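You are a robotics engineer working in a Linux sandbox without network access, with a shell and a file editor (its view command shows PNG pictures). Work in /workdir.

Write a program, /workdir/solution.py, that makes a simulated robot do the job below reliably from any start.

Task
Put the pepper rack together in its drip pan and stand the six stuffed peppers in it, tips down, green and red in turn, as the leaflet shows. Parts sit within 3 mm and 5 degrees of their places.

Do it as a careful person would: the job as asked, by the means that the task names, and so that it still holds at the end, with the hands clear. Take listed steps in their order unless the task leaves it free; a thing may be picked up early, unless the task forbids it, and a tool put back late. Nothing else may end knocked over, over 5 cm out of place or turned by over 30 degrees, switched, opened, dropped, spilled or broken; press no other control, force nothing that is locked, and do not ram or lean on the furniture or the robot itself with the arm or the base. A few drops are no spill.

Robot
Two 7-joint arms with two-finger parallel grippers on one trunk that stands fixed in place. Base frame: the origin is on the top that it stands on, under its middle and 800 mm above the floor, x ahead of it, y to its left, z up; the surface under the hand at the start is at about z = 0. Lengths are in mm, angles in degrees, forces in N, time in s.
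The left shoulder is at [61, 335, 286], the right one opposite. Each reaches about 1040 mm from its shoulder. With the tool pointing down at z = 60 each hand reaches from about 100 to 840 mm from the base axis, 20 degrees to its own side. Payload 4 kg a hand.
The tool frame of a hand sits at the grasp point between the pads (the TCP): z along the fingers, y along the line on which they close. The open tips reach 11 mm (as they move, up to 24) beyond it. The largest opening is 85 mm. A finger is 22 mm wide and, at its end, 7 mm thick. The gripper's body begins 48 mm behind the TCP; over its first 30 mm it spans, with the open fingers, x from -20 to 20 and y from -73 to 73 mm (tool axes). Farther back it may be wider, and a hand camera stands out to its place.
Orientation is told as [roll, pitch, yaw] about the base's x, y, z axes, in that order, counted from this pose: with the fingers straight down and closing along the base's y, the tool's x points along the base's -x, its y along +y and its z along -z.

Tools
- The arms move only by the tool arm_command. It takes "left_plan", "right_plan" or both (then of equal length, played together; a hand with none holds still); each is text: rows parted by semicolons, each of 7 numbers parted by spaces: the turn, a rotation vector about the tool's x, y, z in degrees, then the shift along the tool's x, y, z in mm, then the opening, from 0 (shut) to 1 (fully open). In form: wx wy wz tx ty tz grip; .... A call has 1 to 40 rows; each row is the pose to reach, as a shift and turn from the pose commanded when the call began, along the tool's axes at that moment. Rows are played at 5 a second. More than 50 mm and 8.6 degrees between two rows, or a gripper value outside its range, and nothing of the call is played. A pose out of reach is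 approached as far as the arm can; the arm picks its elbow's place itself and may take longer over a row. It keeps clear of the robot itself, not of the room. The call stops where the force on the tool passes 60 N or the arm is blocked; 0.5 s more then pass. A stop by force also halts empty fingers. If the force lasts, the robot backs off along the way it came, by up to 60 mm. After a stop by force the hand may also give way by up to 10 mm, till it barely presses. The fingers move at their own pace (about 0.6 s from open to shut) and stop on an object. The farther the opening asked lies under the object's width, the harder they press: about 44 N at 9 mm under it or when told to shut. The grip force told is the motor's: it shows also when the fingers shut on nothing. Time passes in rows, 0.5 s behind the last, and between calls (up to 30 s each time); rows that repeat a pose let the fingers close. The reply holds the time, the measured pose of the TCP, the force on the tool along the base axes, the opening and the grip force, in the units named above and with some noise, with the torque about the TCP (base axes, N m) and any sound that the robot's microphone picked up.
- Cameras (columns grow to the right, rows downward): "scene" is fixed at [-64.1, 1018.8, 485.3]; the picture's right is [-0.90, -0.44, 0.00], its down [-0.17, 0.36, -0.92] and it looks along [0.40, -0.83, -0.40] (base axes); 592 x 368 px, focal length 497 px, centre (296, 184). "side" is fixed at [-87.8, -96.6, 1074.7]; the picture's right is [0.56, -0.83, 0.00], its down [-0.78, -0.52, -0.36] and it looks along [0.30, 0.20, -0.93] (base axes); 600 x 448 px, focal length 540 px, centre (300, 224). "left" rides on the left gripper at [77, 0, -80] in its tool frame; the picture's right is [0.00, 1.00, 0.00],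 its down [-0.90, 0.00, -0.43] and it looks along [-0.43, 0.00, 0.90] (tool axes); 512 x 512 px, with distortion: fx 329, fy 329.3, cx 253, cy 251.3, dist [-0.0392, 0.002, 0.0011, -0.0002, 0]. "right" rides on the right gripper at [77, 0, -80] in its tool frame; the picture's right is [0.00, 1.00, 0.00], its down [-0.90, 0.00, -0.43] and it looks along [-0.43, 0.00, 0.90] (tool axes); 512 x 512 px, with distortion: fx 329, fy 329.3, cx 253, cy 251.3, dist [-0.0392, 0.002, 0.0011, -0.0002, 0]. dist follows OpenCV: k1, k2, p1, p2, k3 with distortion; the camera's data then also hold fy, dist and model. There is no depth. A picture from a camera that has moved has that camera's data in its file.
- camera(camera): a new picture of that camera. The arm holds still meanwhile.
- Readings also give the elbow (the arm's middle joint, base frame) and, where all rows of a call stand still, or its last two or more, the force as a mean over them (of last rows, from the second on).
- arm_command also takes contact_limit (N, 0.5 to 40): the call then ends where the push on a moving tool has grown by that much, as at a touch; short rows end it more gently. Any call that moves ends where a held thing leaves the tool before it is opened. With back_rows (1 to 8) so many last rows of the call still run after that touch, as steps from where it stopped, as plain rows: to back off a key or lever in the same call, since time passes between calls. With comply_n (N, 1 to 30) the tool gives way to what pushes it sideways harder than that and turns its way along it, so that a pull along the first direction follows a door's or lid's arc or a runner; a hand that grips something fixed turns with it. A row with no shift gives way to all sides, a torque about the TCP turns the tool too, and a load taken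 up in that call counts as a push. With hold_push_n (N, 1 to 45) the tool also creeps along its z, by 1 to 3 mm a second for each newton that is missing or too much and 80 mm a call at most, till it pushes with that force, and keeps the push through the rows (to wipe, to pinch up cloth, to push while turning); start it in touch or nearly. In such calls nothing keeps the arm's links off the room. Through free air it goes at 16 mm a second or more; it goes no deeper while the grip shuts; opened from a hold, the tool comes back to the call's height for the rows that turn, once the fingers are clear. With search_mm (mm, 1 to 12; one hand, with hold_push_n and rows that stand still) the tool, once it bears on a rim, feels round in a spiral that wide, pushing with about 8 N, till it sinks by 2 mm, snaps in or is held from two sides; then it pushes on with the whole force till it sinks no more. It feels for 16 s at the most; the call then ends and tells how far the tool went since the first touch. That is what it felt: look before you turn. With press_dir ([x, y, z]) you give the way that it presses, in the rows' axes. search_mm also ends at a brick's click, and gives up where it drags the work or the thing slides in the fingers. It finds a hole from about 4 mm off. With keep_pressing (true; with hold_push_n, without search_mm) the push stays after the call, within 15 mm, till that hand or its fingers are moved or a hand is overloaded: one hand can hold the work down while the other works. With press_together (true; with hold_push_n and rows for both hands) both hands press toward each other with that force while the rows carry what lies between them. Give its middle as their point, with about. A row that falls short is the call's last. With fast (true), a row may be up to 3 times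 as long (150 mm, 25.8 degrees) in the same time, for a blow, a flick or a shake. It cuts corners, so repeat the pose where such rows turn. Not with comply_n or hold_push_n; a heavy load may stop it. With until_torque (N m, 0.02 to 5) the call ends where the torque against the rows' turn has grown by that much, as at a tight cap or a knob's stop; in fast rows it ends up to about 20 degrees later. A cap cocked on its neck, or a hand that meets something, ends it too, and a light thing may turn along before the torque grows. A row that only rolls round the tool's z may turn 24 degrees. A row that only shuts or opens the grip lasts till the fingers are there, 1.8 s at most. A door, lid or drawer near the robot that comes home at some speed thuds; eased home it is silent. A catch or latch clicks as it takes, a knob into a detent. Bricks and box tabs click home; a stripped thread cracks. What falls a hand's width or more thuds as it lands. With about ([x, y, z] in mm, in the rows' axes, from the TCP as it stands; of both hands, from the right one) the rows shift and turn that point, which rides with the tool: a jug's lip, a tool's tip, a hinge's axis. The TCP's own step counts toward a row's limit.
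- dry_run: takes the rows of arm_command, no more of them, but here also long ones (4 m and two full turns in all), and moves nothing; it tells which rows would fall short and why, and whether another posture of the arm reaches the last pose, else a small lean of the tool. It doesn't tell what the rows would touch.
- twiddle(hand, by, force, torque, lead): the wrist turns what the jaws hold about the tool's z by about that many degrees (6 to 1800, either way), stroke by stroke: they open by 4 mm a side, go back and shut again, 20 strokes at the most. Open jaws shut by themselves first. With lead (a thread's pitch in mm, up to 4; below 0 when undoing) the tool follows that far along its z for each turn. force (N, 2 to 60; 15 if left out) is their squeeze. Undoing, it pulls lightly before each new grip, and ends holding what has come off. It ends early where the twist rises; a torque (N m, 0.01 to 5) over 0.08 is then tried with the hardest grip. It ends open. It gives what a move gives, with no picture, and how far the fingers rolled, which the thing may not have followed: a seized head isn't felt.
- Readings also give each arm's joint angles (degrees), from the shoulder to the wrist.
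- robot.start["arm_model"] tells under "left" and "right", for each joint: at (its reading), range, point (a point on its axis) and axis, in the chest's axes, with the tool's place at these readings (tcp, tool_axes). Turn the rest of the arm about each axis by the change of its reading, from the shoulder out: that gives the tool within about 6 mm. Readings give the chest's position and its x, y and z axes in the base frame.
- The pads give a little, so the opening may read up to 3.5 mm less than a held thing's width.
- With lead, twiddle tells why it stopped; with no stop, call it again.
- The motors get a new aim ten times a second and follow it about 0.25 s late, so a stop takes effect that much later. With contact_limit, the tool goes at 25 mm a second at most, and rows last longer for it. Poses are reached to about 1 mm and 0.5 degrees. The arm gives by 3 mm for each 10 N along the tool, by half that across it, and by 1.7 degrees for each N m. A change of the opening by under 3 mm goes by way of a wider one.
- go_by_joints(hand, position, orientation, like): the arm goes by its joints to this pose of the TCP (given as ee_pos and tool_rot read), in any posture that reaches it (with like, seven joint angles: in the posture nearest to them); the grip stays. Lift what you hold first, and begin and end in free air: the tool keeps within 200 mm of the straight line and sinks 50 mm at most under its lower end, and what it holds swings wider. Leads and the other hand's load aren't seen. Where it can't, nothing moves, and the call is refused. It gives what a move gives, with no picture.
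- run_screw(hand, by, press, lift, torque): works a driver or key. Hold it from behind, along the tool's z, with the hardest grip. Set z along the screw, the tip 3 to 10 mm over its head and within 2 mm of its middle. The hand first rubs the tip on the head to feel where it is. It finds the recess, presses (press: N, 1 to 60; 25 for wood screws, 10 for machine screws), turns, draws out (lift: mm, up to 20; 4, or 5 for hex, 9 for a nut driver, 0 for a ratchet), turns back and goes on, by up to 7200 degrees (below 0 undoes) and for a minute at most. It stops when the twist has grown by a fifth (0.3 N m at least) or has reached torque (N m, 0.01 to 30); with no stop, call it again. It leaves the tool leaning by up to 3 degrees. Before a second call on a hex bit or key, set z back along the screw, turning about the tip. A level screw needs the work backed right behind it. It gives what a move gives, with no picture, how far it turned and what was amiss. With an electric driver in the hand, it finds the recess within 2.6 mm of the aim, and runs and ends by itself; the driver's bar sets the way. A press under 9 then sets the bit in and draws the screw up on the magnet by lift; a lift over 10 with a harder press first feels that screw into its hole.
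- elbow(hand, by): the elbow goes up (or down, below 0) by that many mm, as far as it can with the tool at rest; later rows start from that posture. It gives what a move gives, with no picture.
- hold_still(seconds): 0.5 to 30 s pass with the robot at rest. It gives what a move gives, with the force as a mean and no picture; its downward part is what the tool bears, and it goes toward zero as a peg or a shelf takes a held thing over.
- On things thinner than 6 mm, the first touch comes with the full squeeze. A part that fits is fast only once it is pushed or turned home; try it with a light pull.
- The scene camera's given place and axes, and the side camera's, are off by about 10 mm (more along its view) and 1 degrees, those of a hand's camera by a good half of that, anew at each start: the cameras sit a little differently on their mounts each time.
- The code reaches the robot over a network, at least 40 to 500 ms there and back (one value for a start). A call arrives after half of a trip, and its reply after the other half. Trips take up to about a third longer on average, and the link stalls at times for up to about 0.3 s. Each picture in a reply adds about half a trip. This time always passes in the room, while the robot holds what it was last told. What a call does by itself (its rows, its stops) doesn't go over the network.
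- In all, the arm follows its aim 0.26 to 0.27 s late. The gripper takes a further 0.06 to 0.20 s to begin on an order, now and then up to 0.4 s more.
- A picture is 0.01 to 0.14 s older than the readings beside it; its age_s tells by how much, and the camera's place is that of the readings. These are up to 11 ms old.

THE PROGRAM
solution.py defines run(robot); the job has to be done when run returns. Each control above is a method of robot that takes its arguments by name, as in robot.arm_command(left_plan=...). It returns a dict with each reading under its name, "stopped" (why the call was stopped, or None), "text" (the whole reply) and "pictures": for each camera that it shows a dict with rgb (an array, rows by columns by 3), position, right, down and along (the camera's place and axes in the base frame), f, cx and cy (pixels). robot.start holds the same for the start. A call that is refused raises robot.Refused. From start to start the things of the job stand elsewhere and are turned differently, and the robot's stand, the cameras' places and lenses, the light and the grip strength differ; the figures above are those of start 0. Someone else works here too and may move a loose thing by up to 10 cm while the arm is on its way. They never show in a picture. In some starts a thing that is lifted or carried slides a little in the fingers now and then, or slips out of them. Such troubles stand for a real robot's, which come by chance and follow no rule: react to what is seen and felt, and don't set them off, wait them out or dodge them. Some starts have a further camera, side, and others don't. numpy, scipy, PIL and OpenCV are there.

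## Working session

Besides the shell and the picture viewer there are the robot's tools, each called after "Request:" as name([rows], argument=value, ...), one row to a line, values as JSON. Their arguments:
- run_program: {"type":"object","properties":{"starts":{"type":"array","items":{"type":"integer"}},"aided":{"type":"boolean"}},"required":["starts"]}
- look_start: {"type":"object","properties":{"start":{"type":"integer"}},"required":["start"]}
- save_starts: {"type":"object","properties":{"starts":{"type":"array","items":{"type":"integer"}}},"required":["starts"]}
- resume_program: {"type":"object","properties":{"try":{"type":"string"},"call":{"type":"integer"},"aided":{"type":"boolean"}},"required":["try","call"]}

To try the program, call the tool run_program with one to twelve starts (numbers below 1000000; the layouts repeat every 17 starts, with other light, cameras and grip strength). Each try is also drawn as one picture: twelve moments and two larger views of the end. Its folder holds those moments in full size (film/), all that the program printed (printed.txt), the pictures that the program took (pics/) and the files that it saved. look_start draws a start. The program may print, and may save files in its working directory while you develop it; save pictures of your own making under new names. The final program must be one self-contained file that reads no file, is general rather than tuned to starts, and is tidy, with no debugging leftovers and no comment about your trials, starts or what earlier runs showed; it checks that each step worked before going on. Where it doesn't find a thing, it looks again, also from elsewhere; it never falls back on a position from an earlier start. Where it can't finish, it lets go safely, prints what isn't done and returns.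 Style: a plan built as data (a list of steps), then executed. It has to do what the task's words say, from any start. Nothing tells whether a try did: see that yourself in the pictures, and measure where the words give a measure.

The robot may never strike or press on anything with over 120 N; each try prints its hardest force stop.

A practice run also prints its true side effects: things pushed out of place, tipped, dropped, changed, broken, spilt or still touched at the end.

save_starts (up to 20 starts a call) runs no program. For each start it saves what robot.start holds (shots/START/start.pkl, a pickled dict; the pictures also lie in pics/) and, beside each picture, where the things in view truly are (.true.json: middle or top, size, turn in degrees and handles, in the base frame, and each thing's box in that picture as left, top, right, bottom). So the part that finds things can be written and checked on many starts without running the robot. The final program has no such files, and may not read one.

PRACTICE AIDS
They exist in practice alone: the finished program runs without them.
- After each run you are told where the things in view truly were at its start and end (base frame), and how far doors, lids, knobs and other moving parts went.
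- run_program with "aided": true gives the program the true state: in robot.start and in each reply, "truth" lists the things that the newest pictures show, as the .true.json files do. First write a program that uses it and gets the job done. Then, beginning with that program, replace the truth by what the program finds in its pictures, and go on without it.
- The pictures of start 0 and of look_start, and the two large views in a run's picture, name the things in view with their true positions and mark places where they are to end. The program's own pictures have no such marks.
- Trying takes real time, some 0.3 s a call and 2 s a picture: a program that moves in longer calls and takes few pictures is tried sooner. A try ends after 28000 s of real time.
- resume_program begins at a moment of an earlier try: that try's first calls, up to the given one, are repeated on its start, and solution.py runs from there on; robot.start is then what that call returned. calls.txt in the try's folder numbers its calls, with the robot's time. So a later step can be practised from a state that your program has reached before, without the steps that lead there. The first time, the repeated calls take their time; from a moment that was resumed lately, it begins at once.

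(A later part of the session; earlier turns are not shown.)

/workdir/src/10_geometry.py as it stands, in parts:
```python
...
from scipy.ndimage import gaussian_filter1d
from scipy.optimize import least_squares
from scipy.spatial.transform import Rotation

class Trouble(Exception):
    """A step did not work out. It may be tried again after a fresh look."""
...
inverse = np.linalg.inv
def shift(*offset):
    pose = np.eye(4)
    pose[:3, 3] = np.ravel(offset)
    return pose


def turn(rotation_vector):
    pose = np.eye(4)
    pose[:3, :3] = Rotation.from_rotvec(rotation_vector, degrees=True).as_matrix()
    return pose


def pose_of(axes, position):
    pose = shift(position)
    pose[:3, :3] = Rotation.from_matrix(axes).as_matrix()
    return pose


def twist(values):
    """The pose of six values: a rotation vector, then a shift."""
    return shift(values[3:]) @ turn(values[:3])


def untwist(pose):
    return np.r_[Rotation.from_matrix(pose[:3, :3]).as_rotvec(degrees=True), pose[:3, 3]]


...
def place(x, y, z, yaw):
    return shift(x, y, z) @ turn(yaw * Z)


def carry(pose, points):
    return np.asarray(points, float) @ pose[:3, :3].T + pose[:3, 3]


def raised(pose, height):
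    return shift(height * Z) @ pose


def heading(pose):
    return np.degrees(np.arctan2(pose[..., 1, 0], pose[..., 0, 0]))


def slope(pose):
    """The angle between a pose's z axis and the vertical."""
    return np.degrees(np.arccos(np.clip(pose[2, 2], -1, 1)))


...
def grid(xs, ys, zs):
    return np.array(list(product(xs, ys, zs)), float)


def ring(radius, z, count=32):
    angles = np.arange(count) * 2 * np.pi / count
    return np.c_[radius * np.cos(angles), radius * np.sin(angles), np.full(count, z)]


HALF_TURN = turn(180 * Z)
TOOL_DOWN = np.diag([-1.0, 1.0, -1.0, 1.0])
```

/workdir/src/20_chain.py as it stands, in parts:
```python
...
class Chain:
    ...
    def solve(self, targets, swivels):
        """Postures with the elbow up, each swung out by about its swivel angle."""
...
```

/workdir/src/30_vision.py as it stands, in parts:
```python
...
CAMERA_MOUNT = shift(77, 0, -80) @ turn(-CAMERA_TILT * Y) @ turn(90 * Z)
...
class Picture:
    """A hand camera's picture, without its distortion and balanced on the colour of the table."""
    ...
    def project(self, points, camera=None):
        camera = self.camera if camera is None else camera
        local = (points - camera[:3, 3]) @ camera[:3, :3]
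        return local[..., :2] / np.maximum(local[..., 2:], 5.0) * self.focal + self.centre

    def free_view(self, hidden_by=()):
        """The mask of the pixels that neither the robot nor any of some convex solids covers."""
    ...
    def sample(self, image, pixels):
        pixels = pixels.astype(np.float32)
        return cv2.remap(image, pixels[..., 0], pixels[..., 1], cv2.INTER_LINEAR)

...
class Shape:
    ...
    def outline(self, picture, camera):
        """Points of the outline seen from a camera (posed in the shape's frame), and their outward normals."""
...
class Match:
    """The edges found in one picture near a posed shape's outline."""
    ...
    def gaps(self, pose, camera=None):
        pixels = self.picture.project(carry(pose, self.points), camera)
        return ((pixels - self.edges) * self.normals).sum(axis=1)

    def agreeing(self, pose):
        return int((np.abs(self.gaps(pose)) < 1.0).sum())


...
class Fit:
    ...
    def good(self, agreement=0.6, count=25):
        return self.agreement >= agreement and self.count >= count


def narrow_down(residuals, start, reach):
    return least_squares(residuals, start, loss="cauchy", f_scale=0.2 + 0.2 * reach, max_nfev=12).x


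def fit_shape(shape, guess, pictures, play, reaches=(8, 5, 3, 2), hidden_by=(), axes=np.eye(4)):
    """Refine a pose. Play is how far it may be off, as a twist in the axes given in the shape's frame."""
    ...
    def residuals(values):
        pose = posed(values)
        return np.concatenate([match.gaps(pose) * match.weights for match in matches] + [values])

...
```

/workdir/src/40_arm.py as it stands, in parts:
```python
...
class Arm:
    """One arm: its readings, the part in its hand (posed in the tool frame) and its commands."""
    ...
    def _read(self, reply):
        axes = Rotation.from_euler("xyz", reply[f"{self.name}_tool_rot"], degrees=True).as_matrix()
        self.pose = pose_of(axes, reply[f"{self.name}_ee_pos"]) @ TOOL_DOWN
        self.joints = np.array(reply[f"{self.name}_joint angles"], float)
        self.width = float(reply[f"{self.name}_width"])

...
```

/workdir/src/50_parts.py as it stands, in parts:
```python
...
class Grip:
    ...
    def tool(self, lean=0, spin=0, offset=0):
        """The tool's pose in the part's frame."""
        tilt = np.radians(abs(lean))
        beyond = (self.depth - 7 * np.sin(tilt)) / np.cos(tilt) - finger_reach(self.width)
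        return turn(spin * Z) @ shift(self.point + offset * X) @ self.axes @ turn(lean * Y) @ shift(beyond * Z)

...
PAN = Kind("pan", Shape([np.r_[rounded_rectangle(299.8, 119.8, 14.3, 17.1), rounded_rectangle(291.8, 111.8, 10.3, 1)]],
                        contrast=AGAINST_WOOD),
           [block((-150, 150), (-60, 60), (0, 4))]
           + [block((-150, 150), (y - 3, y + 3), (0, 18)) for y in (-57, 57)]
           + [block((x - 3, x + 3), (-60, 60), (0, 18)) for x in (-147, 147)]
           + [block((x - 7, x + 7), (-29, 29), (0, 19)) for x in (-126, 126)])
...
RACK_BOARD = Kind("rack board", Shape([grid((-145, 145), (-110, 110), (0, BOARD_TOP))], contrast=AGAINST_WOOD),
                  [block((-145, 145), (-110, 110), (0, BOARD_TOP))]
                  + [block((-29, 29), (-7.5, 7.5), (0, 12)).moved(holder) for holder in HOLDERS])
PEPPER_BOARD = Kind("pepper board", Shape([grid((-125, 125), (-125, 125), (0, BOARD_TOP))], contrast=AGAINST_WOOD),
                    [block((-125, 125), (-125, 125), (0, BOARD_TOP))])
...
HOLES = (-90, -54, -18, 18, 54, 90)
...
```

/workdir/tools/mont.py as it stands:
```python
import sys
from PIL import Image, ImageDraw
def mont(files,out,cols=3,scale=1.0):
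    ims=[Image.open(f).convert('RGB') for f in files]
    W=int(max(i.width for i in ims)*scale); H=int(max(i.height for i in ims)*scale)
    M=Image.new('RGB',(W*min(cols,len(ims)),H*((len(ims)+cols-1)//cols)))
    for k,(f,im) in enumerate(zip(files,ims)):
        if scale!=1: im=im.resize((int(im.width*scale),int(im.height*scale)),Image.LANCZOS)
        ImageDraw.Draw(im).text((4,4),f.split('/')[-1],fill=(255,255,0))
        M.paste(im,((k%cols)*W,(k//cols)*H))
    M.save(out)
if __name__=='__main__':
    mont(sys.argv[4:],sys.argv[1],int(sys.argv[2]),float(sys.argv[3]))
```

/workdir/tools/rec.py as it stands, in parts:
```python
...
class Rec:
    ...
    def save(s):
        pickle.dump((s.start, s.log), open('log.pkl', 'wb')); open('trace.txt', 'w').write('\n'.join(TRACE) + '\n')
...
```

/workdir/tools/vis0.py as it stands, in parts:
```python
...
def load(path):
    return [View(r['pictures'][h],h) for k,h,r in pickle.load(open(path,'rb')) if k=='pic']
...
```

View /workdir/view/a.png

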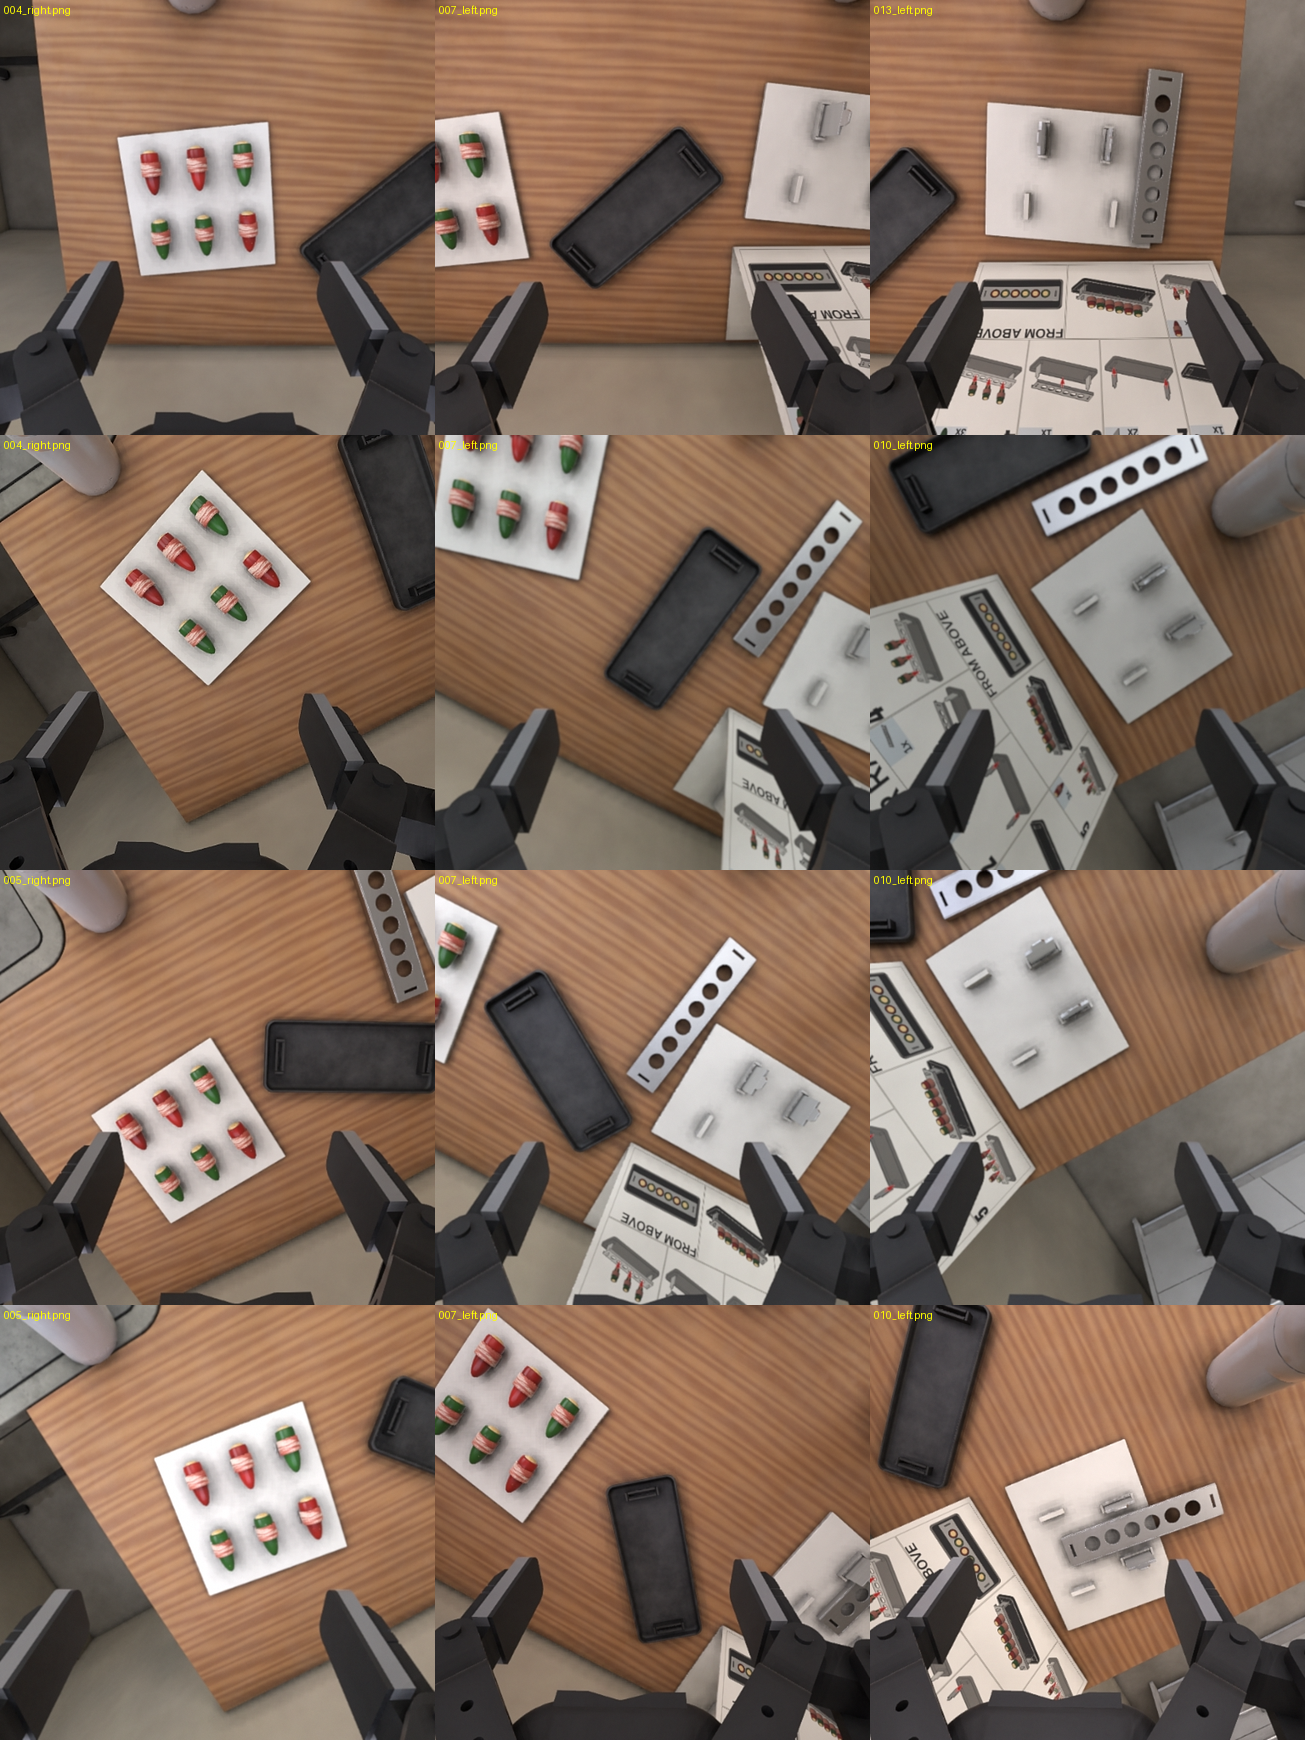

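```bash
cd /workdir; cat > tools/t.py <<'E'
import glob,pickle
for f in sorted(glob.glob('src/[1-5]*.py')): exec(open(f).read())
np.set_printoptions(precision=2,suppress=True,linewidth=200)
for s in list(range(0,34))+[1004,2013,5014]:
    st=pickle.load(open(f'shots/{s}/start.pkl','rb')); o=[]
    for h in ('left','right'):
        p=st['pictures'][h]; C=pose_of(np.c_[p['right'],p['down'],p['along']],p['position'])
        T=pose_of(Rotation.from_euler('xyz',st[h+'_tool_rot'],degrees=True).as_matrix(),st[h+'_ee_pos'])@TOOL_DOWN
        o.append((untwist(inverse(T@CAMERA_MOUNT)@C).round(1),p['f'],p['cx'],p['rgb'].shape))
    if s%3==0: print(s,*o)
E
python3 tools/t.py; F=""; for s in 0 24 27 30 13 7 1004 2013; do F="$F shots/$s/pics/000_left.png shots/$s/pics/000_right.png"; done; python3 tools/mont.py view/a.png 6 0.45 $F
```

```text
0 (array([ 0. , -0.1,  0. , -0.3, -0.6, -0.2]), 329.0, 253.0, (512, 512, 3)) (array([ 0. , -0.1,  0. ,  0.3,  0.1,  0.4]), 329.0, 253.0, (512, 512, 3))
3 (array([-0.1, -0. ,  0. ,  0.4,  0.4,  0.3]), 329.0, 253.0, (512, 512, 3)) (array([-0.1,  0. , -0. , -0.4, -0.4, -0.2]), 329.0, 253.0, (512, 512, 3))
6 (array([-0. , -0. , -0. , -0.4, -0.2,  0.1]), 329.0, 253.0, (512, 512, 3)) (array([ 0.1,  0. , -0.1,  0.4, -0.2,  0.2]), 329.0, 253.0, (512, 512, 3))
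9 (array([-0.1,  0. ,  0. , -0.2, -0.2, -0.1]), 329.0, 253.0, (512, 512, 3)) (array([-0. ,  0.1, -0. ,  0.2, -0.3, -0.1]), 329.0, 253.0, (512, 512, 3))
12 (array([-0.1,  0.1, -0.1,  0.3, -0.2,  0.1]), 329.0, 253.0, (512, 512, 3)) (array([-0.1,  0.1, -0.1, -0.3,  0.3,  0.7]), 329.0, 253.0, (512, 512, 3))
15 (array([-0. ,  0. , -0.1, -0.3,  0.2,  0.2]), 329.0, 253.0, (512, 512, 3)) (array([-0. ,  0. , -0.1,  0.3, -0.4,  0.1]), 329.0, 253.0, (512, 512, 3))
18 (array([ 0. , -0.1,  0.1,  0.4,  0.2,  0.1]), 329.0, 253.0, (512, 512, 3)) (array([ 0.1, -0. , -0. , -0.1,  0.1,  0.3]), 329.0, 253.0, (512, 512, 3))
21 (array([-0. ,  0. ,  0.1,  0.2,  0.7,  0.6]), 329.0, 253.0, (512, 512, 3)) (array([-0.1,  0. ,  0.1,  0.3, -0.5,  0.3]), 329.0, 253.0, (512, 512, 3))
24 (array([ 0. , -0. ,  0.1,  0.9,  0.1,  0.2]), 329.0, 253.0, (512, 512, 3)) (array([ 0. ,  0. ,  0.1, -0.4, -0.1,  0.3]), 329.0, 253.0, (512, 512, 3))
27 (array([-0. ,  0. ,  0.1, -0.2, -0.5, -0.1]), 329.0, 253.0, (512, 512, 3)) (array([-0. ,  0.1, -0. ,  0.3,  0.1,  0.7]), 329.0, 253.0, (512, 512, 3))
30 (array([-0. , -0.1,  0. ,  0.1,  0.5,  0.3]), 329.0, 253.0, (512, 512, 3)) (array([-0. , -0.1,  0. , -0.3, -0.2,  0. ]), 329.0, 253.0, (512, 512, 3))
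33 (array([-0. , -0. ,  0.1, -0.3,  0. ,  0.1]), 329.0, 253.0, (512, 512, 3)) (array([ 0. , -0. ,  0.1,  0.3, -0.6,  0.2]), 329.0, 253.0, (512, 512, 3))
2013 (array([-0.1, -0. ,  0.1,  0.8, -2.2,  0. ]), 329.0, 253.0, (512, 512, 3)) (array([-0.2,  0. ,  0.1, -0.3,  0.2,  0.4]), 329.0, 253.0, (512, 512, 3))
```

View /workdir/view/a.png

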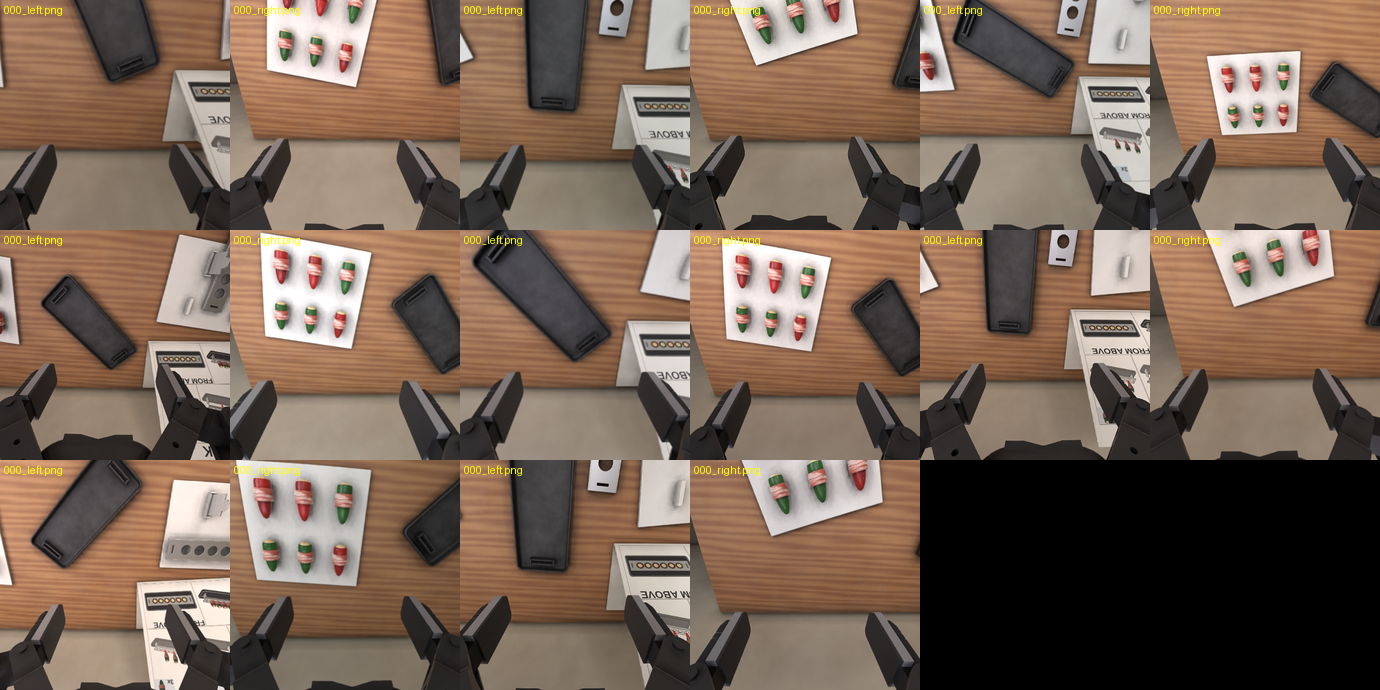

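```bash
cd /workdir; cat > src/60_search.py <<'E'


# ---------------------------------------------------------------------------------------------
# Searching the table
# ---------------------------------------------------------------------------------------------

CELL = 2.5
MAP_X, MAP_Y = np.arange(40, 840, CELL), np.arange(-700, 760, CELL)
EDGE_BINS = 8


def colour_classes(rgb):
    red, green, blue = np.moveaxis(rgb, -1, 0)
    total = np.maximum(red + green + blue, 1)
    warmth, share = (red - blue) / total, (green - blue) / np.maximum(red - blue, 1)
    grey = (np.abs(warmth) < 0.11) & (green < 1.15 * red)
    return {"wood": (warmth > 0.14) & (share > 0.22) & (share < 0.6) & (red < 1.9 * green),
            "grey": grey, "dark": grey & (total < 270), "pale": grey & (total > 330),
            "green": (green > 1.15 * red) & (green > 1.25 * blue), "red": (red > 2.1 * green) & (red > 50),
            "bacon": (warmth > 0.07) & (red > 150) & (red < 2.1 * green) & (share < 0.4)}


def edge_classes(rgb):
    """For each of some directions: how clearly an edge faces that way."""
    smooth = cv2.GaussianBlur(rgb, (0, 0), 0.6)
    along_x, along_y = (cv2.Sobel(smooth, cv2.CV_32F, *order) / 8 for order in ((0, 1), (1, 0)))
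    doubled = ((along_x + 1j * along_y) ** 2).mean(axis=2)
    strength = np.clip(np.abs(doubled) ** 0.5 / 5 - 0.4, 0, 1)
    return {index: strength * np.cos(np.angle(doubled) - 2 * np.pi * index / EDGE_BINS) for index in range(EDGE_BINS)}


def edge_bin(angles):
    return np.round(np.asarray(angles) / 180 * EDGE_BINS).astype(int) % EDGE_BINS


class TopView:
    """Pictures laid onto a level plane, as maps of colour classes and of edge directions."""

    def __init__(self, pictures, height, hidden_by=()):
        self.height = height
        points = np.dstack(np.meshgrid(MAP_X, MAP_Y, [height], indexing="ij"))
        sums, weights = {}, 1e-9
        for picture in pictures:
            pixels = np.clip(picture.project(points), -9, 999)
            seen = picture.sample(picture.free_view(hidden_by), pixels)
            weight = seen * (300 / np.linalg.norm(points - picture.camera[:3, 3], axis=2)).astype(np.float32) ** 6
            rgb = picture.sample(picture.rgb, pixels)
            for name, layer in {**colour_classes(rgb), **edge_classes(rgb)}.items():
                sums[name] = sums.get(name, 0) + weight * layer
            weights = weights + weight
        self.layers = {name: (layer / weights).astype(np.float32) for name, layer in sums.items()}

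    def search(self, pattern, yaws, least, count=1):
        """The poses where a pattern scores best, and no less than some least score.

        A pattern lists (layer, weight, points). Points on the layer "edge" carry the angle of their normal.
        """
        border = int(max(np.linalg.norm(points[:, :2], axis=1).max() for _, _, points in pattern) / CELL) + 2
        padded = {name: np.pad(cv2.GaussianBlur(layer, (0, 0), 0.7), border) for name, layer in self.layers.items()}
        best, best_yaw = np.zeros((2, len(MAP_X), len(MAP_Y)), np.float32)
        for yaw in yaws:
            score = np.zeros_like(best)
            for layer, weight, points in pattern:
                cells = np.round(carry(turn(yaw * Z), points)[:, :2] / CELL).astype(int) + border
                names = edge_bin(points[:, 2] + yaw) if layer == "edge" else [layer] * len(points)
                total = np.zeros_like(best)
                for name, (row, column) in zip(names, cells):
                    total += padded[name][row:row + len(MAP_X), column:column + len(MAP_Y)]
                score += total * (weight / len(points))
            best_yaw[score > best] = yaw
            best = np.maximum(best, score)
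        poses = []
        while len(poses) < count and best.max() >= least:
            row, column = np.unravel_index(best.argmax(), best.shape)
            poses.append(place(MAP_X[row], MAP_Y[column], self.height, best_yaw[row, column]))
            cv2.circle(best, (int(column), int(row)), int(27 / CELL), 0, -1)
        return poses

    def far_edge(self):
        """How far ahead the table top reaches, at the least, where its end is in sight."""
        wood = cv2.blur(self.layers["wood"], (41, 3)) > 0.6
        ends = MAP_X[::-1][wood[::-1].argmax(axis=0)]
        return float(np.percentile(ends[wood.any(axis=0) & (np.abs(MAP_Y + 150) < 250)], 60))


def frame_points(length, width, spacing=14.0):
    """Points round a rectangle, each with the angle of its normal."""
    xs, ys = (np.linspace(-side / 2, side / 2, int(side / spacing) + 2)[1:-1] for side in (length, width))
    return np.r_[grid(xs, (-width / 2, width / 2), [90]), grid((-length / 2, length / 2), ys, [0])]


def slab_pattern(layer, length, width):
    return [(layer, 0.5, frame_points(length - 14, width - 14)), ("wood", 0.5, frame_points(length + 16, width + 16))]


def pepper_pattern(colour):
    """A pepper lying with its stem end towards -y."""
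    return [(colour, 0.45, np.r_[grid((-5, 0, 5), (6, 12, 18), [0]), grid([0], [24], [0])]),
            (colour, 0.3, grid((-8, 0, 8), (-28, -33), [0])),
            ("bacon", 0.25, grid((-10, 0, 10), (-6, -11, -16), [0])),
            (colour, -0.4, np.r_[grid((-9, 0, 9), (-7, -15, -46), [0]), grid((-17, 17), (12, 24), [0])])]


PAN_PATTERN = slab_pattern("dark", 296, 116)
LEAFLET_PATTERN = [("pale", 0.4, grid((8, 16), np.linspace(-200, 200, 21), [0])),
                   ("wood", 0.4, grid([-7], np.linspace(-200, 200, 21), [0])),
                   ("wood", 0.2, grid((0, 8), (-224, 224), [0]))]
PLATE_PATTERN = [("edge", 0.5, np.concatenate([np.c_[(ring(13.5, 0, 8) + x * X)[:, :2], np.arange(0, 360, 45)] for x in HOLES])),
                 ("edge", 0.25, frame_points(276, 56)),
                 ("grey", 0.25, grid(np.linspace(-130, 130, 11), (-21, 21), [0]))]
FLAT_LEG_PATTERN = [("edge", 0.75, np.r_[frame_points(46, 56, 6)[:, :] * [1, 1, 1] - 28 * Y, grid((-11, 11), (-60, -65), [0]),
                                        grid((-4, 4), [-72], [90])]),
                    ("grey", 0.25, grid((-17, 0, 17), (-6, -28, -50), [0]))]


def calibrate_cameras(pictures):
    """Find how the hand cameras truly sit, from pictures of the pan. Returns the pan's pose."""
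    matches, guesses = [], []
    for picture in pictures:
        for guess in TopView([picture], 12).search(PAN_PATTERN, range(0, 180, 4), 0.72):
            guess = nearest_turn(raised(guess, -12), guesses[0] if guesses else guess)
            fit = fit_shape(PAN.shape, guess, [picture], (2, 2, 4, 10, 10, 20), (16, 10, 6, 3, 2))
            if fit.good(0.55, 80):
                matches.append(Match(picture, PAN.shape, fit.pose, 2, picture.free_view()))
                guesses.append(guess)
    arms = list(dict.fromkeys(picture.arm for picture in pictures))
    if any(sum(match.picture.arm is arm for match in matches) < 2 for arm in arms):
        raise Trouble("the pan was not seen well enough to set the cameras true")
    play = np.r_[0.05, 0.05, 5, 20, 20, 0.3, np.tile([1, 1, 1, 6, 6, 10], len(arms))]

    def residuals(values):
        pan, *mounts = (twist(six) for six in (values * play).reshape(-1, 6))
        cameras = [match.picture.tool @ CAMERA_MOUNT @ mounts[arms.index(match.picture.arm)] for match in matches]
        return np.concatenate([match.gaps(guesses[0] @ pan, camera) * match.weights
                               for match, camera in zip(matches, cameras)] + [values])

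    values = np.zeros(len(play))
    for reach in (20, 3, 2):
        values = narrow_down(residuals, values, reach)
        change, *mounts = (twist(six) for six in (values * play).reshape(-1, 6))
        for arm, mount in zip(arms, mounts):
            arm.mount = CAMERA_MOUNT @ mount
        pan = guesses[0] @ change
        matches = [Match(match.picture, PAN.shape, pan, 3, match.picture.free_view()) for match in matches]
    if min(match.agreeing(pan) / max(match.count, 1) for match in matches) < 0.6:
        raise Trouble("the pictures of the pan do not agree")
    return pan


def nearest_turn(pose, like):
    """Of a pose and its half turn about z, the one that is turned more like another."""
    return pose if pose[:3, 0] @ like[:3, 0] >= 0 else pose @ HALF_TURN
E
cat > tools/load.py <<'E'
import glob,pickle,time,json,sys
for f in sorted(glob.glob('/workdir/src/[1-8]*.py')): exec(compile(open(f).read(),f,'exec'))
from PIL import Image
np.set_printoptions(precision=2,suppress=True,linewidth=200)
class Stub:
    def __init__(s,start): s.start=start
def load(d):
    """returns arms, pictures (with .call index), truth"""
    st,log=pickle.load(open(f'/workdir/runs/{d}/log.pkl','rb'))
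    rb=Stub(st); L,R=Arm(rb,'left'),Arm(rb,'right'); L.other,R.other=R,L; A={'left':L,'right':R}; P=[]; T={}
    for i,(n,k,r) in enumerate(log):
        if isinstance(r,str): continue
        for t in r.get('truth',[]): T[(t['name'],tuple(t['centre']))]=t
        if n=='camera':
            p=Picture(r['pictures'][k['camera']],A[k['camera']]); p.call=i+1; P.append(p)
        else: L._read(r); R._read(r)
    return A,P,list(T.values())
def draw(p,things,scale=2):
    im=cv2.resize(np.clip(p.rgb,0,255).astype(np.uint8),None,fx=scale,fy=scale,interpolation=cv2.INTER_CUBIC)
    for shape,pose in things:
        cam=inverse(pose)@p.camera; pts,_=shape.outline(p,cam)
        for u,v in (p.project(pts,cam)+.5)*scale-.5:
            if 0<=u<im.shape[1]-1 and 0<=v<im.shape[0]-1: im[int(round(v)),int(round(u))]=(0,255,255)
    return im
def sheet(ims,cols,out='/workdir/view/a.png'):
    H=max(i.shape[0] for i in ims); W=max(i.shape[1] for i in ims); M=np.zeros((H*((len(ims)+cols-1)//cols),W*cols,3),np.uint8)
    for k,i in enumerate(ims): M[k//cols*H:k//cols*H+i.shape[0],k%cols*W:k%cols*W+i.shape[1]]=i
    Image.fromarray(M).save(out)
def fmt(T): return '(%.1f,%.1f,%.1f|%.1f s%.1f)'%(*T[:3,3],heading(T),slope(T))
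E
cat > tools/t.py <<'E'
exec(open('tools/load.py').read())
for d in ('007_start0','007_start4','008_start31','008_start24','008_start27'):
    A,P,T=load(d); tp=[t for t in T if t['name']=='drip pan'][0]; print(d,tp['centre'],tp['yaw'])
    for sel in ('left','right','both'):
        t=time.time()
        for a in A.values(): a.mount=CAMERA_MOUNT
        Q=[p for p in P if sel in(p.arm.name,'both')]
        try: pan=calibrate_cameras(Q)
        except Trouble as e: print('  ',sel,e); continue
        print('  ',sel,fmt(pan),[untwist(inverse(CAMERA_MOUNT)@a.mount) for a in A.values()],[ (lambda m:(m.count,round(float(np.median(abs(m.gaps(pan)))),2)) if m.count>30 else 0)(Match(p,PAN.shape,pan,2,p.free_view())) for p in Q],round(time.time()-t,1))
E
python3 tools/t.py
```

```text
007_start0 [294.0, 104.0, 10.0] -157.0
   left the pictures of the pan do not agree
   right (294.0,104.5,-0.0|22.0 s0.0) [array([ 0.,  0.,  0., -0.,  0., -0.]), array([ 0.59,  0.21,  0.03, -0.89,  3.58, -0.52])] [(52, 1.1), (233, 0.08), (232, 0.12)] 2.0
   both the pictures of the pan do not agree
007_start4 [431.0, 6.0, 10.0] 131.0
   left (429.9,5.8,4.5|131.9 s1.3) [array([ 0.88, -0.35, -0.59,  3.36,  2.22, -1.86]), array([ 0.,  0.,  0., -0.,  0., -0.])] [(143, 0.17), (68, 1.42), (278, 0.24), (248, 0.3), (272, 0.35), 0] 3.5
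   right (430.8,5.6,-0.0|131.7 s0.3) [array([ 0.,  0.,  0., -0.,  0., -0.]), array([-0.45, -0.39, -0.64, -0.36,  3.14, -3.62])] [(77, 2.25), (250, 0.12), (255, 0.11)] 1.7
   both the pictures of the pan do not agree
008_start31 [233.0, 29.0, 10.0] -90.0
   left (233.3,28.4,-5.4|89.3 s0.5) [array([ 0.28, -0.11,  0.13,  0.78,  6.  , 17.38]), array([ 0.,  0.,  0., -0.,  0., -0.])] [(155, 0.5), (38, 1.24), (290, 0.13), (218, 0.12), (296, 0.26), 0] 3.5
   right (233.9,28.3,-0.0|89.5 s0.4) [array([ 0.,  0.,  0., -0.,  0., -0.]), array([  1.3 ,  -0.15,  -0.15,   3.71,   4.19, -12.65])] [(44, 0.63), (254, 0.14), (255, 0.21)] 1.6
   both (233.8,28.2,-0.0|90.4 s0.4) [array([ 0.17,  0.58, -0.75, -2.14,  7.89, 12.44]), array([  0.96,   0.27,  -0.93,   2.13,   2.61, -12.55])] [(48, 1.13), (155, 0.64), (36, 2.25), (278, 0.1), (217, 0.16), (276, 0.35), 0, (254, 0.25), (266, 0.22)] 4.5
008_start24 [371.0, 71.0, 10.0] -5.0
   left (370.9,71.0,-2.7|175.4 s0.0) [array([-0.03,  0.64, -0.2 , -6.14, -2.28,  2.58]), array([ 0.,  0.,  0., -0.,  0., -0.])] [(146, 0.18), (92, 0.57), (219, 0.1), (260, 0.11), (229, 0.12)] 1.9
   right the pan was not seen well enough to set the cameras true
   both the pan was not seen well enough to set the cameras true
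008_start27 [483.0, -93.0, 10.0] 59.0
   left (483.2,-93.2,0.0|59.3 s0.0) [array([-0.5 ,  0.3 , -0.19,  1.68, -2.96, -6.52]), array([ 0.,  0.,  0., -0.,  0., -0.])] [(145, 0.23), 0, (231, 0.1), (233, 0.11), (266, 0.1)] 3.0
   right the pan was not seen well enough to set the cameras true
   both the pan was not seen well enough to set the cameras true
```

```bash
cd /workdir; python3 - <<'E'
p='src/30_vision.py'; s=open(p).read()
s=s.replace('''def narrow_down(residuals, start, reach):
    return least_squares(residuals, start, loss="cauchy", f_scale=0.2 + 0.2 * reach, max_nfev=12).x
''','''def narrow_down(residuals, values, reach):
    """Least squares that discounts gaps far beyond the reach, and draws each value towards zero."""
    ones = np.eye(len(values))
    for scale in (0.5, 0.3, 0.2, 0.2, 0.2):
        gaps = residuals(values)
        slopes = np.array([(residuals(values + 1e-3 * one) - gaps) / 1e-3 for one in ones])
        weighted = slopes / (1 + (gaps / (0.1 + scale * reach)) ** 2)
        values = values - np.linalg.solve(weighted @ slopes.T + ones, weighted @ gaps + values)
    return values
''')
s=s.replace("for match in matches] + [values])","for match in matches])")
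open(p,'w').write(s)
p='src/60_search.py'; s=open(p).read()
s=s.replace("zip(matches, cameras)] + [values])","zip(matches, cameras)])")
s=s.replace("for reach in (20, 3, 2):","for reach in (30, 3, 2):")
open(p,'w').write(s)
p='src/10_geometry.py'; s=open(p).read()
s=s.replace("from scipy.optimize import least_squares\n","")
open(p,'w').write(s)
E
python3 tools/t.py
```

```text
007_start0 [294.0, 104.0, 10.0] -157.0
   left the pictures of the pan do not agree
   right (294.0,104.5,-0.0|22.0 s0.0) [array([ 0.,  0.,  0., -0.,  0., -0.]), array([ 0.57,  0.19,  0.01, -0.83,  3.51, -0.52])] [(52, 1.19), (233, 0.07), (231, 0.12)] 1.0
   both the pictures of the pan do not agree
007_start4 [431.0, 6.0, 10.0] 131.0
   left the pictures of the pan do not agree
   right (430.8,5.6,-0.0|132.3 s0.0) [array([ 0.,  0.,  0., -0.,  0., -0.]), array([-0.43, -0.16, -1.25, -1.06,  3.19, -3.6 ])] [(78, 1.47), (249, 0.19), (255, 0.13)] 1.3
   both the pictures of the pan do not agree
008_start31 [233.0, 29.0, 10.0] -90.0
   left (233.7,28.5,-0.1|89.9 s0.1) [array([ 0.33,  0.34, -0.35, -1.26,  8.39, 12.53]), array([ 0.,  0.,  0., -0.,  0., -0.])] [(155, 0.79), (37, 1.74), (278, 0.12), (217, 0.16), (276, 0.38), 0] 3.1
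   right (234.0,28.6,-0.0|89.5 s0.1) [array([ 0.,  0.,  0., -0.,  0., -0.]), array([  1.08,  -0.15,  -0.21,   3.95,   3.09, -12.61])] [(45, 2.25), (254, 0.18), (263, 0.34)] 1.6
   both (233.8,28.4,-0.1|90.1 s0.1) [array([ 0.28,  0.45, -0.48, -1.71,  8.29, 12.48]), array([  1.05,   0.28,  -0.63,   1.86,   3.02, -12.54])] [(47, 0.47), (155, 0.78), (37, 2.06), (278, 0.12), (217, 0.15), (276, 0.42), 0, (253, 0.22), (266, 0.31)] 3.1
008_start24 [371.0, 71.0, 10.0] -5.0
   left (370.9,71.0,-0.1|175.8 s0.0) [array([-0.03,  0.69, -0.57, -6.23, -1.37,  0.21]), array([ 0.,  0.,  0., -0.,  0., -0.])] [(146, 0.19), (91, 1.71), (219, 0.12), (259, 0.11), (229, 0.13)] 1.7
   right the pan was not seen well enough to set the cameras true
   both the pan was not seen well enough to set the cameras true
008_start27 [483.0, -93.0, 10.0] 59.0
   left (483.2,-93.2,0.0|59.3 s0.0) [array([-0.49,  0.31, -0.19,  1.65, -2.94, -6.51]), array([ 0.,  0.,  0., -0.,  0., -0.])] [(145, 0.21), 0, (231, 0.1), (233, 0.1), (266, 0.1)] 2.2
   right the pan was not seen well enough to set the cameras true
   both the pan was not seen well enough to set the cameras true
```

```bash
cd /workdir; cat > tools/t.py <<'E'
exec(open('tools/load.py').read())
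def bundle(P,T,A,lens,offs,told=False):
    g={n:[t for t in T if t['name']==n] for n in('drip pan','rack board','pepper board')}
    th=[(k,place(*g[n][0]['centre'][:2],0,g[n][0]['yaw'])) for k,n in((PAN,'drip pan'),(RACK_BOARD,'rack board'),(PEPPER_BOARD,'pepper board')) if g[n]]
    arms=list(A.values()); base={a:a.mount.copy() for a in arms}
    for p in P:
        if not hasattr(p,'f0'): p.f0,p.c0,p.t0=p.focal.copy(),p.centre.copy(),p.tool.copy()
    play=np.r_[np.tile([1,1,1,6,6,10,.02*lens,4*lens,4*lens,2*offs,2*offs,2*offs],2),np.tile([1,2,2],len(th))]
    def apply(v):
        x=v*play
        for i,a in enumerate(arms):
            y=x[12*i:12*i+12]; a.mount=base[a]@twist(y[:6])
            for p in P:
                if p.arm is a: p.focal=p.f0*(1+y[6]); p.centre=p.c0+y[7:9]; p.tool=shift(y[9:12])@p.t0
        return [q@place(x[25+3*i],x[26+3*i],0,x[24+3*i]) for i,(k,q) in enumerate(th)]
    v=np.zeros(len(play))
    for reach in(14,8,4,2,2):
        po=apply(v); M=[(i,Match(p,k.shape,po[i],reach,p.free_view())) for i,(k,q) in enumerate(th) for p in P]; M=[(i,m) for i,m in M if len(m.points)>25]
        def res(v):
            po=apply(v); return np.concatenate([m.gaps(po[i])*m.weights for i,m in M])
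        v=narrow_down(res,v,reach)
    po=apply(v); x=v*play
    print('  lens',lens,'offs',offs,[fmt(q) for q in po]); print('     L',untwist(inverse(CAMERA_MOUNT)@arms[0].mount),x[6:12]*[100,1,1,1,1,1],'R',untwist(inverse(CAMERA_MOUNT)@arms[1].mount),x[18:24]*[100,1,1,1,1,1])
    print('    ',' '.join('%s%d:%d=%.2f'%(m.picture.arm.name[0],m.picture.call,i,np.median(abs(m.gaps(po[i])))) for i,m in M))
    for a in arms: a.mount=base[a]
    for p in P: p.focal,p.centre,p.tool=p.f0,p.c0,p.t0
if __name__=='__main__':
  for d in ('007_start0','007_start4','008_start31'):
    A,P,T=load(d); print(d,[(t['centre'],t['yaw']) for t in T if t['name'] in('drip pan','rack board','pepper board')])
    for l,o in((0,0),(1,0),(0,1)): bundle(P,T,A,l,o)
E
python3 tools/t.py
```

```text
007_start0 [([294.0, 104.0, 10.0], -157.0), ([316.0, -237.0, 6.0], -101.0), ([262.0, 471.0, 13.0], -78.0)]
  lens 0 offs 0 ['(294.0,104.5,0.0|-157.4 s0.0)', '(262.8,470.7,0.0|-78.6 s0.0)', '(316.1,-235.4,0.0|-100.6 s0.0)']
     L [ 0.14  0.85 -0.11 -1.39  0.83  6.16] [0. 0. 0. 0. 0. 0.] R [ 0.6   0.38 -0.61 -1.38  3.67 -0.44] [0. 0. 0. 0. 0. 0.]
     r4:0=0.11 l6:0=0.22 l10:0=1.10 l13:0=0.16 l15:0=0.13 l17:0=0.12 l19:0=0.77 r21:0=0.08 r23:0=0.12 l6:1=0.76 l10:1=1.29 l13:1=0.53 l15:1=0.65 l19:1=1.02 r4:2=0.59 l6:2=0.42
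  lens 1 offs 0 ['(294.0,104.5,0.0|-157.4 s0.0)', '(262.5,470.8,0.0|-78.4 s0.0)', '(316.3,-234.2,0.0|-100.7 s0.0)']
     L [-0.14  0.85 -0.06 -2.1   1.24  4.69] [ 0.57 -1.04  2.33  0.    0.    0.  ] R [ 0.43  0.48 -0.49 -2.73  5.09 -3.38] [ 1.15 -1.26  2.75  0.    0.    0.  ]
     r4:0=0.10 l6:0=0.25 l10:0=2.03 l13:0=0.17 l15:0=0.14 l17:0=0.13 l19:0=0.79 r21:0=0.07 r23:0=0.12 l6:1=0.73 l10:1=0.90 l13:1=0.69 l15:1=0.54 l19:1=1.18 r4:2=0.25 l6:2=0.34
  lens 0 offs 1 ['(293.8,104.1,0.0|-157.4 s0.0)', '(262.7,470.3,0.0|-78.4 s0.0)', '(315.8,-235.7,0.0|-100.6 s0.0)']
     L [ 0.16  0.86 -0.08 -1.5   0.28  8.21] [ 0.    0.    0.   -0.07 -0.4   2.07] R [ 0.63  0.37 -0.58 -1.31  3.54  0.33] [ 0.    0.    0.   -0.19 -0.34  0.81]
     r4:0=0.09 l6:0=0.26 l10:0=1.18 l13:0=0.14 l15:0=0.15 l17:0=0.10 l19:0=0.89 r21:0=0.08 r23:0=0.12 l6:1=0.52 l10:1=1.26 l13:1=0.87 l15:1=0.42 l19:1=1.13 r4:2=0.59 l6:2=0.46
007_start4 [([431.0, 6.0, 10.0], 131.0), ([403.0, -320.0, 6.0], -84.0), ([348.0, 350.0, 13.0], -95.0)]
  lens 0 offs 0 ['(430.8,5.7,0.0|131.1 s0.0)', '(348.9,349.6,0.0|-95.5 s0.0)', '(402.6,-318.4,0.0|-84.2 s0.0)']
     L [ 0.33  0.01  0.29  1.   -2.17  2.25] [0. 0. 0. 0. 0. 0.] R [-1.01 -0.36 -0.   -0.39  0.4  -3.38] [0. 0. 0. 0. 0. 0.]
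     r4:0=0.70 l6:0=0.19 l10:0=1.14 l13:0=1.03 l15:0=0.25 l17:0=0.16 r21:0=0.33 r24:0=0.14 l6:1=0.46 l10:1=0.47 l15:1=0.30 l19:1=0.51 r24:1=0.21 r4:2=0.90 l6:2=0.55 l17:2=0.84
  lens 1 offs 0 ['(430.6,5.7,0.0|131.1 s0.0)', '(348.7,349.8,0.0|-95.5 s0.0)', '(403.8,-318.1,0.0|-84.4 s0.0)']
     L [-0.05 -0.22  0.29  1.05 -1.78  0.51] [ 0.52 -1.5   2.79  0.    0.    0.  ] R [-1.46 -0.33  0.11 -1.64  0.62 -8.2 ] [ 1.91 -1.53  2.9   0.    0.    0.  ]
     r4:0=0.69 l6:0=0.22 l10:0=1.04 l13:0=0.69 l15:0=0.33 l17:0=0.15 r21:0=0.39 r24:0=0.12 l6:1=0.45 l10:1=0.36 l15:1=0.34 l19:1=0.43 r24:1=0.62 r4:2=0.40 l6:2=0.34 l17:2=0.86
  lens 0 offs 1 ['(430.5,5.6,0.0|131.2 s0.0)', '(348.9,349.3,0.0|-95.5 s0.0)', '(403.0,-318.6,0.0|-84.2 s0.0)']
     L [ 0.3   0.17  0.29 -0.29 -1.72  0.35] [ 0.    0.    0.   -0.43 -0.38 -1.65] R [-0.9  -0.32 -0.06 -0.59  2.41 -6.54] [ 0.    0.    0.    0.05 -0.   -3.52]
     r4:0=0.53 l6:0=0.14 l10:0=1.17 l13:0=0.18 l15:0=0.27 l17:0=0.15 r21:0=0.29 r24:0=0.15 l6:1=0.46 l10:1=0.49 l15:1=0.32 l19:1=0.57 r24:1=0.15 r4:2=0.80 l6:2=0.52 l17:2=0.71
008_start31 [([233.0, 29.0, 10.0], -90.0), ([283.0, -332.0, 6.0], -87.0), ([291.0, 357.0, 13.0], -85.0)]
  lens 0 offs 0 ['(233.9,28.4,0.0|-90.2 s0.0)', '(292.0,357.2,0.0|-85.0 s0.0)', '(282.8,-330.9,0.0|-87.4 s0.0)']
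     L [ 0.47  0.32 -0.17 -1.4   9.11 12.6 ] [0. 0. 0. 0. 0. 0.] R [ -0.25   0.43  -0.19   2.06  -3.34 -11.79] [0. 0. 0. 0. 0. 0.]
     r4:0=0.74 l6:0=0.66 l8:0=1.17 l10:0=0.18 l12:0=0.18 l14:0=0.42 r19:0=0.31 r21:0=0.65 l6:1=0.98 l8:1=1.47 l10:1=0.23 l12:1=0.15 l16:1=0.63 r4:2=0.94 l6:2=0.31 r19:2=0.42
  lens 1 offs 0 ['(233.9,28.3,0.0|-90.3 s0.0)', '(292.1,357.3,0.0|-85.1 s0.0)', '(282.2,-329.2,0.0|-87.1 s0.0)']
     L [-0.16  0.36 -0.06 -2.06 10.12  8.77] [ 1.47 -0.59  5.24  0.    0.    0.  ] R [ -0.8    0.5   -0.1   -0.33  -0.95 -16.71] [ 1.79 -2.47  6.05  0.    0.    0.  ]
     r4:0=0.31 l6:0=0.34 l10:0=0.15 l12:0=0.18 l14:0=0.29 r19:0=0.61 r21:0=0.41 l6:1=0.92 l8:1=0.47 l10:1=0.17 l12:1=0.16 l16:1=0.31 r4:2=0.21 l6:2=0.67 r19:2=0.45
  lens 0 offs 1 ['(233.8,27.9,0.0|-90.3 s0.0)', '(291.7,357.0,0.0|-84.9 s0.0)', '(282.5,-330.0,0.0|-87.6 s0.0)']
     L [ 0.34  0.2  -0.17 -0.61  7.34 15.03] [ 0.    0.    0.    0.19 -0.44  2.8 ] R [-0.5   0.34 -0.15  3.85 -5.26 -9.67] [ 0.    0.    0.   -1.06 -0.48  0.66]
     r4:0=0.31 l6:0=0.68 l8:0=1.17 l10:0=0.18 l12:0=0.12 l14:0=0.43 r19:0=0.19 r21:0=0.22 l6:1=1.01 l8:1=1.38 l10:1=0.20 l12:1=0.17 l16:1=0.66 r4:2=0.56 l6:2=0.60 r19:2=0.48
```

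```bash
cd /workdir; cp tools/t.py tools/bundle.py; cat > tools/t.py <<'E'
exec(open('tools/load.py').read())
A,P,T=load('007_start0')
A['left'].mount=CAMERA_MOUNT@twist([0.14,0.85,-0.11,-1.39,0.83,6.16]); A['right'].mount=CAMERA_MOUNT@twist([0.6,0.38,-0.61,-1.38,3.67,-0.44])
th=[(PAN,place(294,104.5,0,-157.4)),(RACK_BOARD,place(262.5,470.8,0,-78.4)),(PEPPER_BOARD,place(316.1,-236.8,0,-100.6))]
ims=[]
for p in P[:3]+[P[6]]:
    im=cv2.resize(np.clip(p.rgb,0,255).astype(np.uint8),None,fx=1.5,fy=1.5,interpolation=cv2.INTER_CUBIC)
    for k,q in th:
        m=Match(p,k.shape,q,4,p.free_view())
        if not len(m.points): continue
        for e,n,g in zip(m.edges,m.normals,m.gaps(q)):
            a=(e+.5)*1.5; b=a-n*g*15; cv2.line(im,tuple(a.astype(int)),tuple(b.astype(int)),(0,255,255),1)
    ims.append(im)
sheet(ims,2)
st,log=pickle.load(open('runs/007_start0/log.pkl','rb')); print({k:v for k,v in log[3][2]['pictures']['right'].items() if k!='rgb'})
E
python3 tools/t.py
```

```text
{'position': array([ 302.7, -289.8,  474.7]), 'right': array([-0.,  1., -0.]), 'down': array([0.97, 0.  , 0.22]), 'along': array([ 0.22, -0.  , -0.97]), 'f': 329.0, 'cx': 253.0, 'cy': 251.3, 'fy': 329.3, 'dist': array([-0.04,  0.  ,  0.  , -0.  ,  0.  ]), 'model': 'radial', 'age_s': 0.104}
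```

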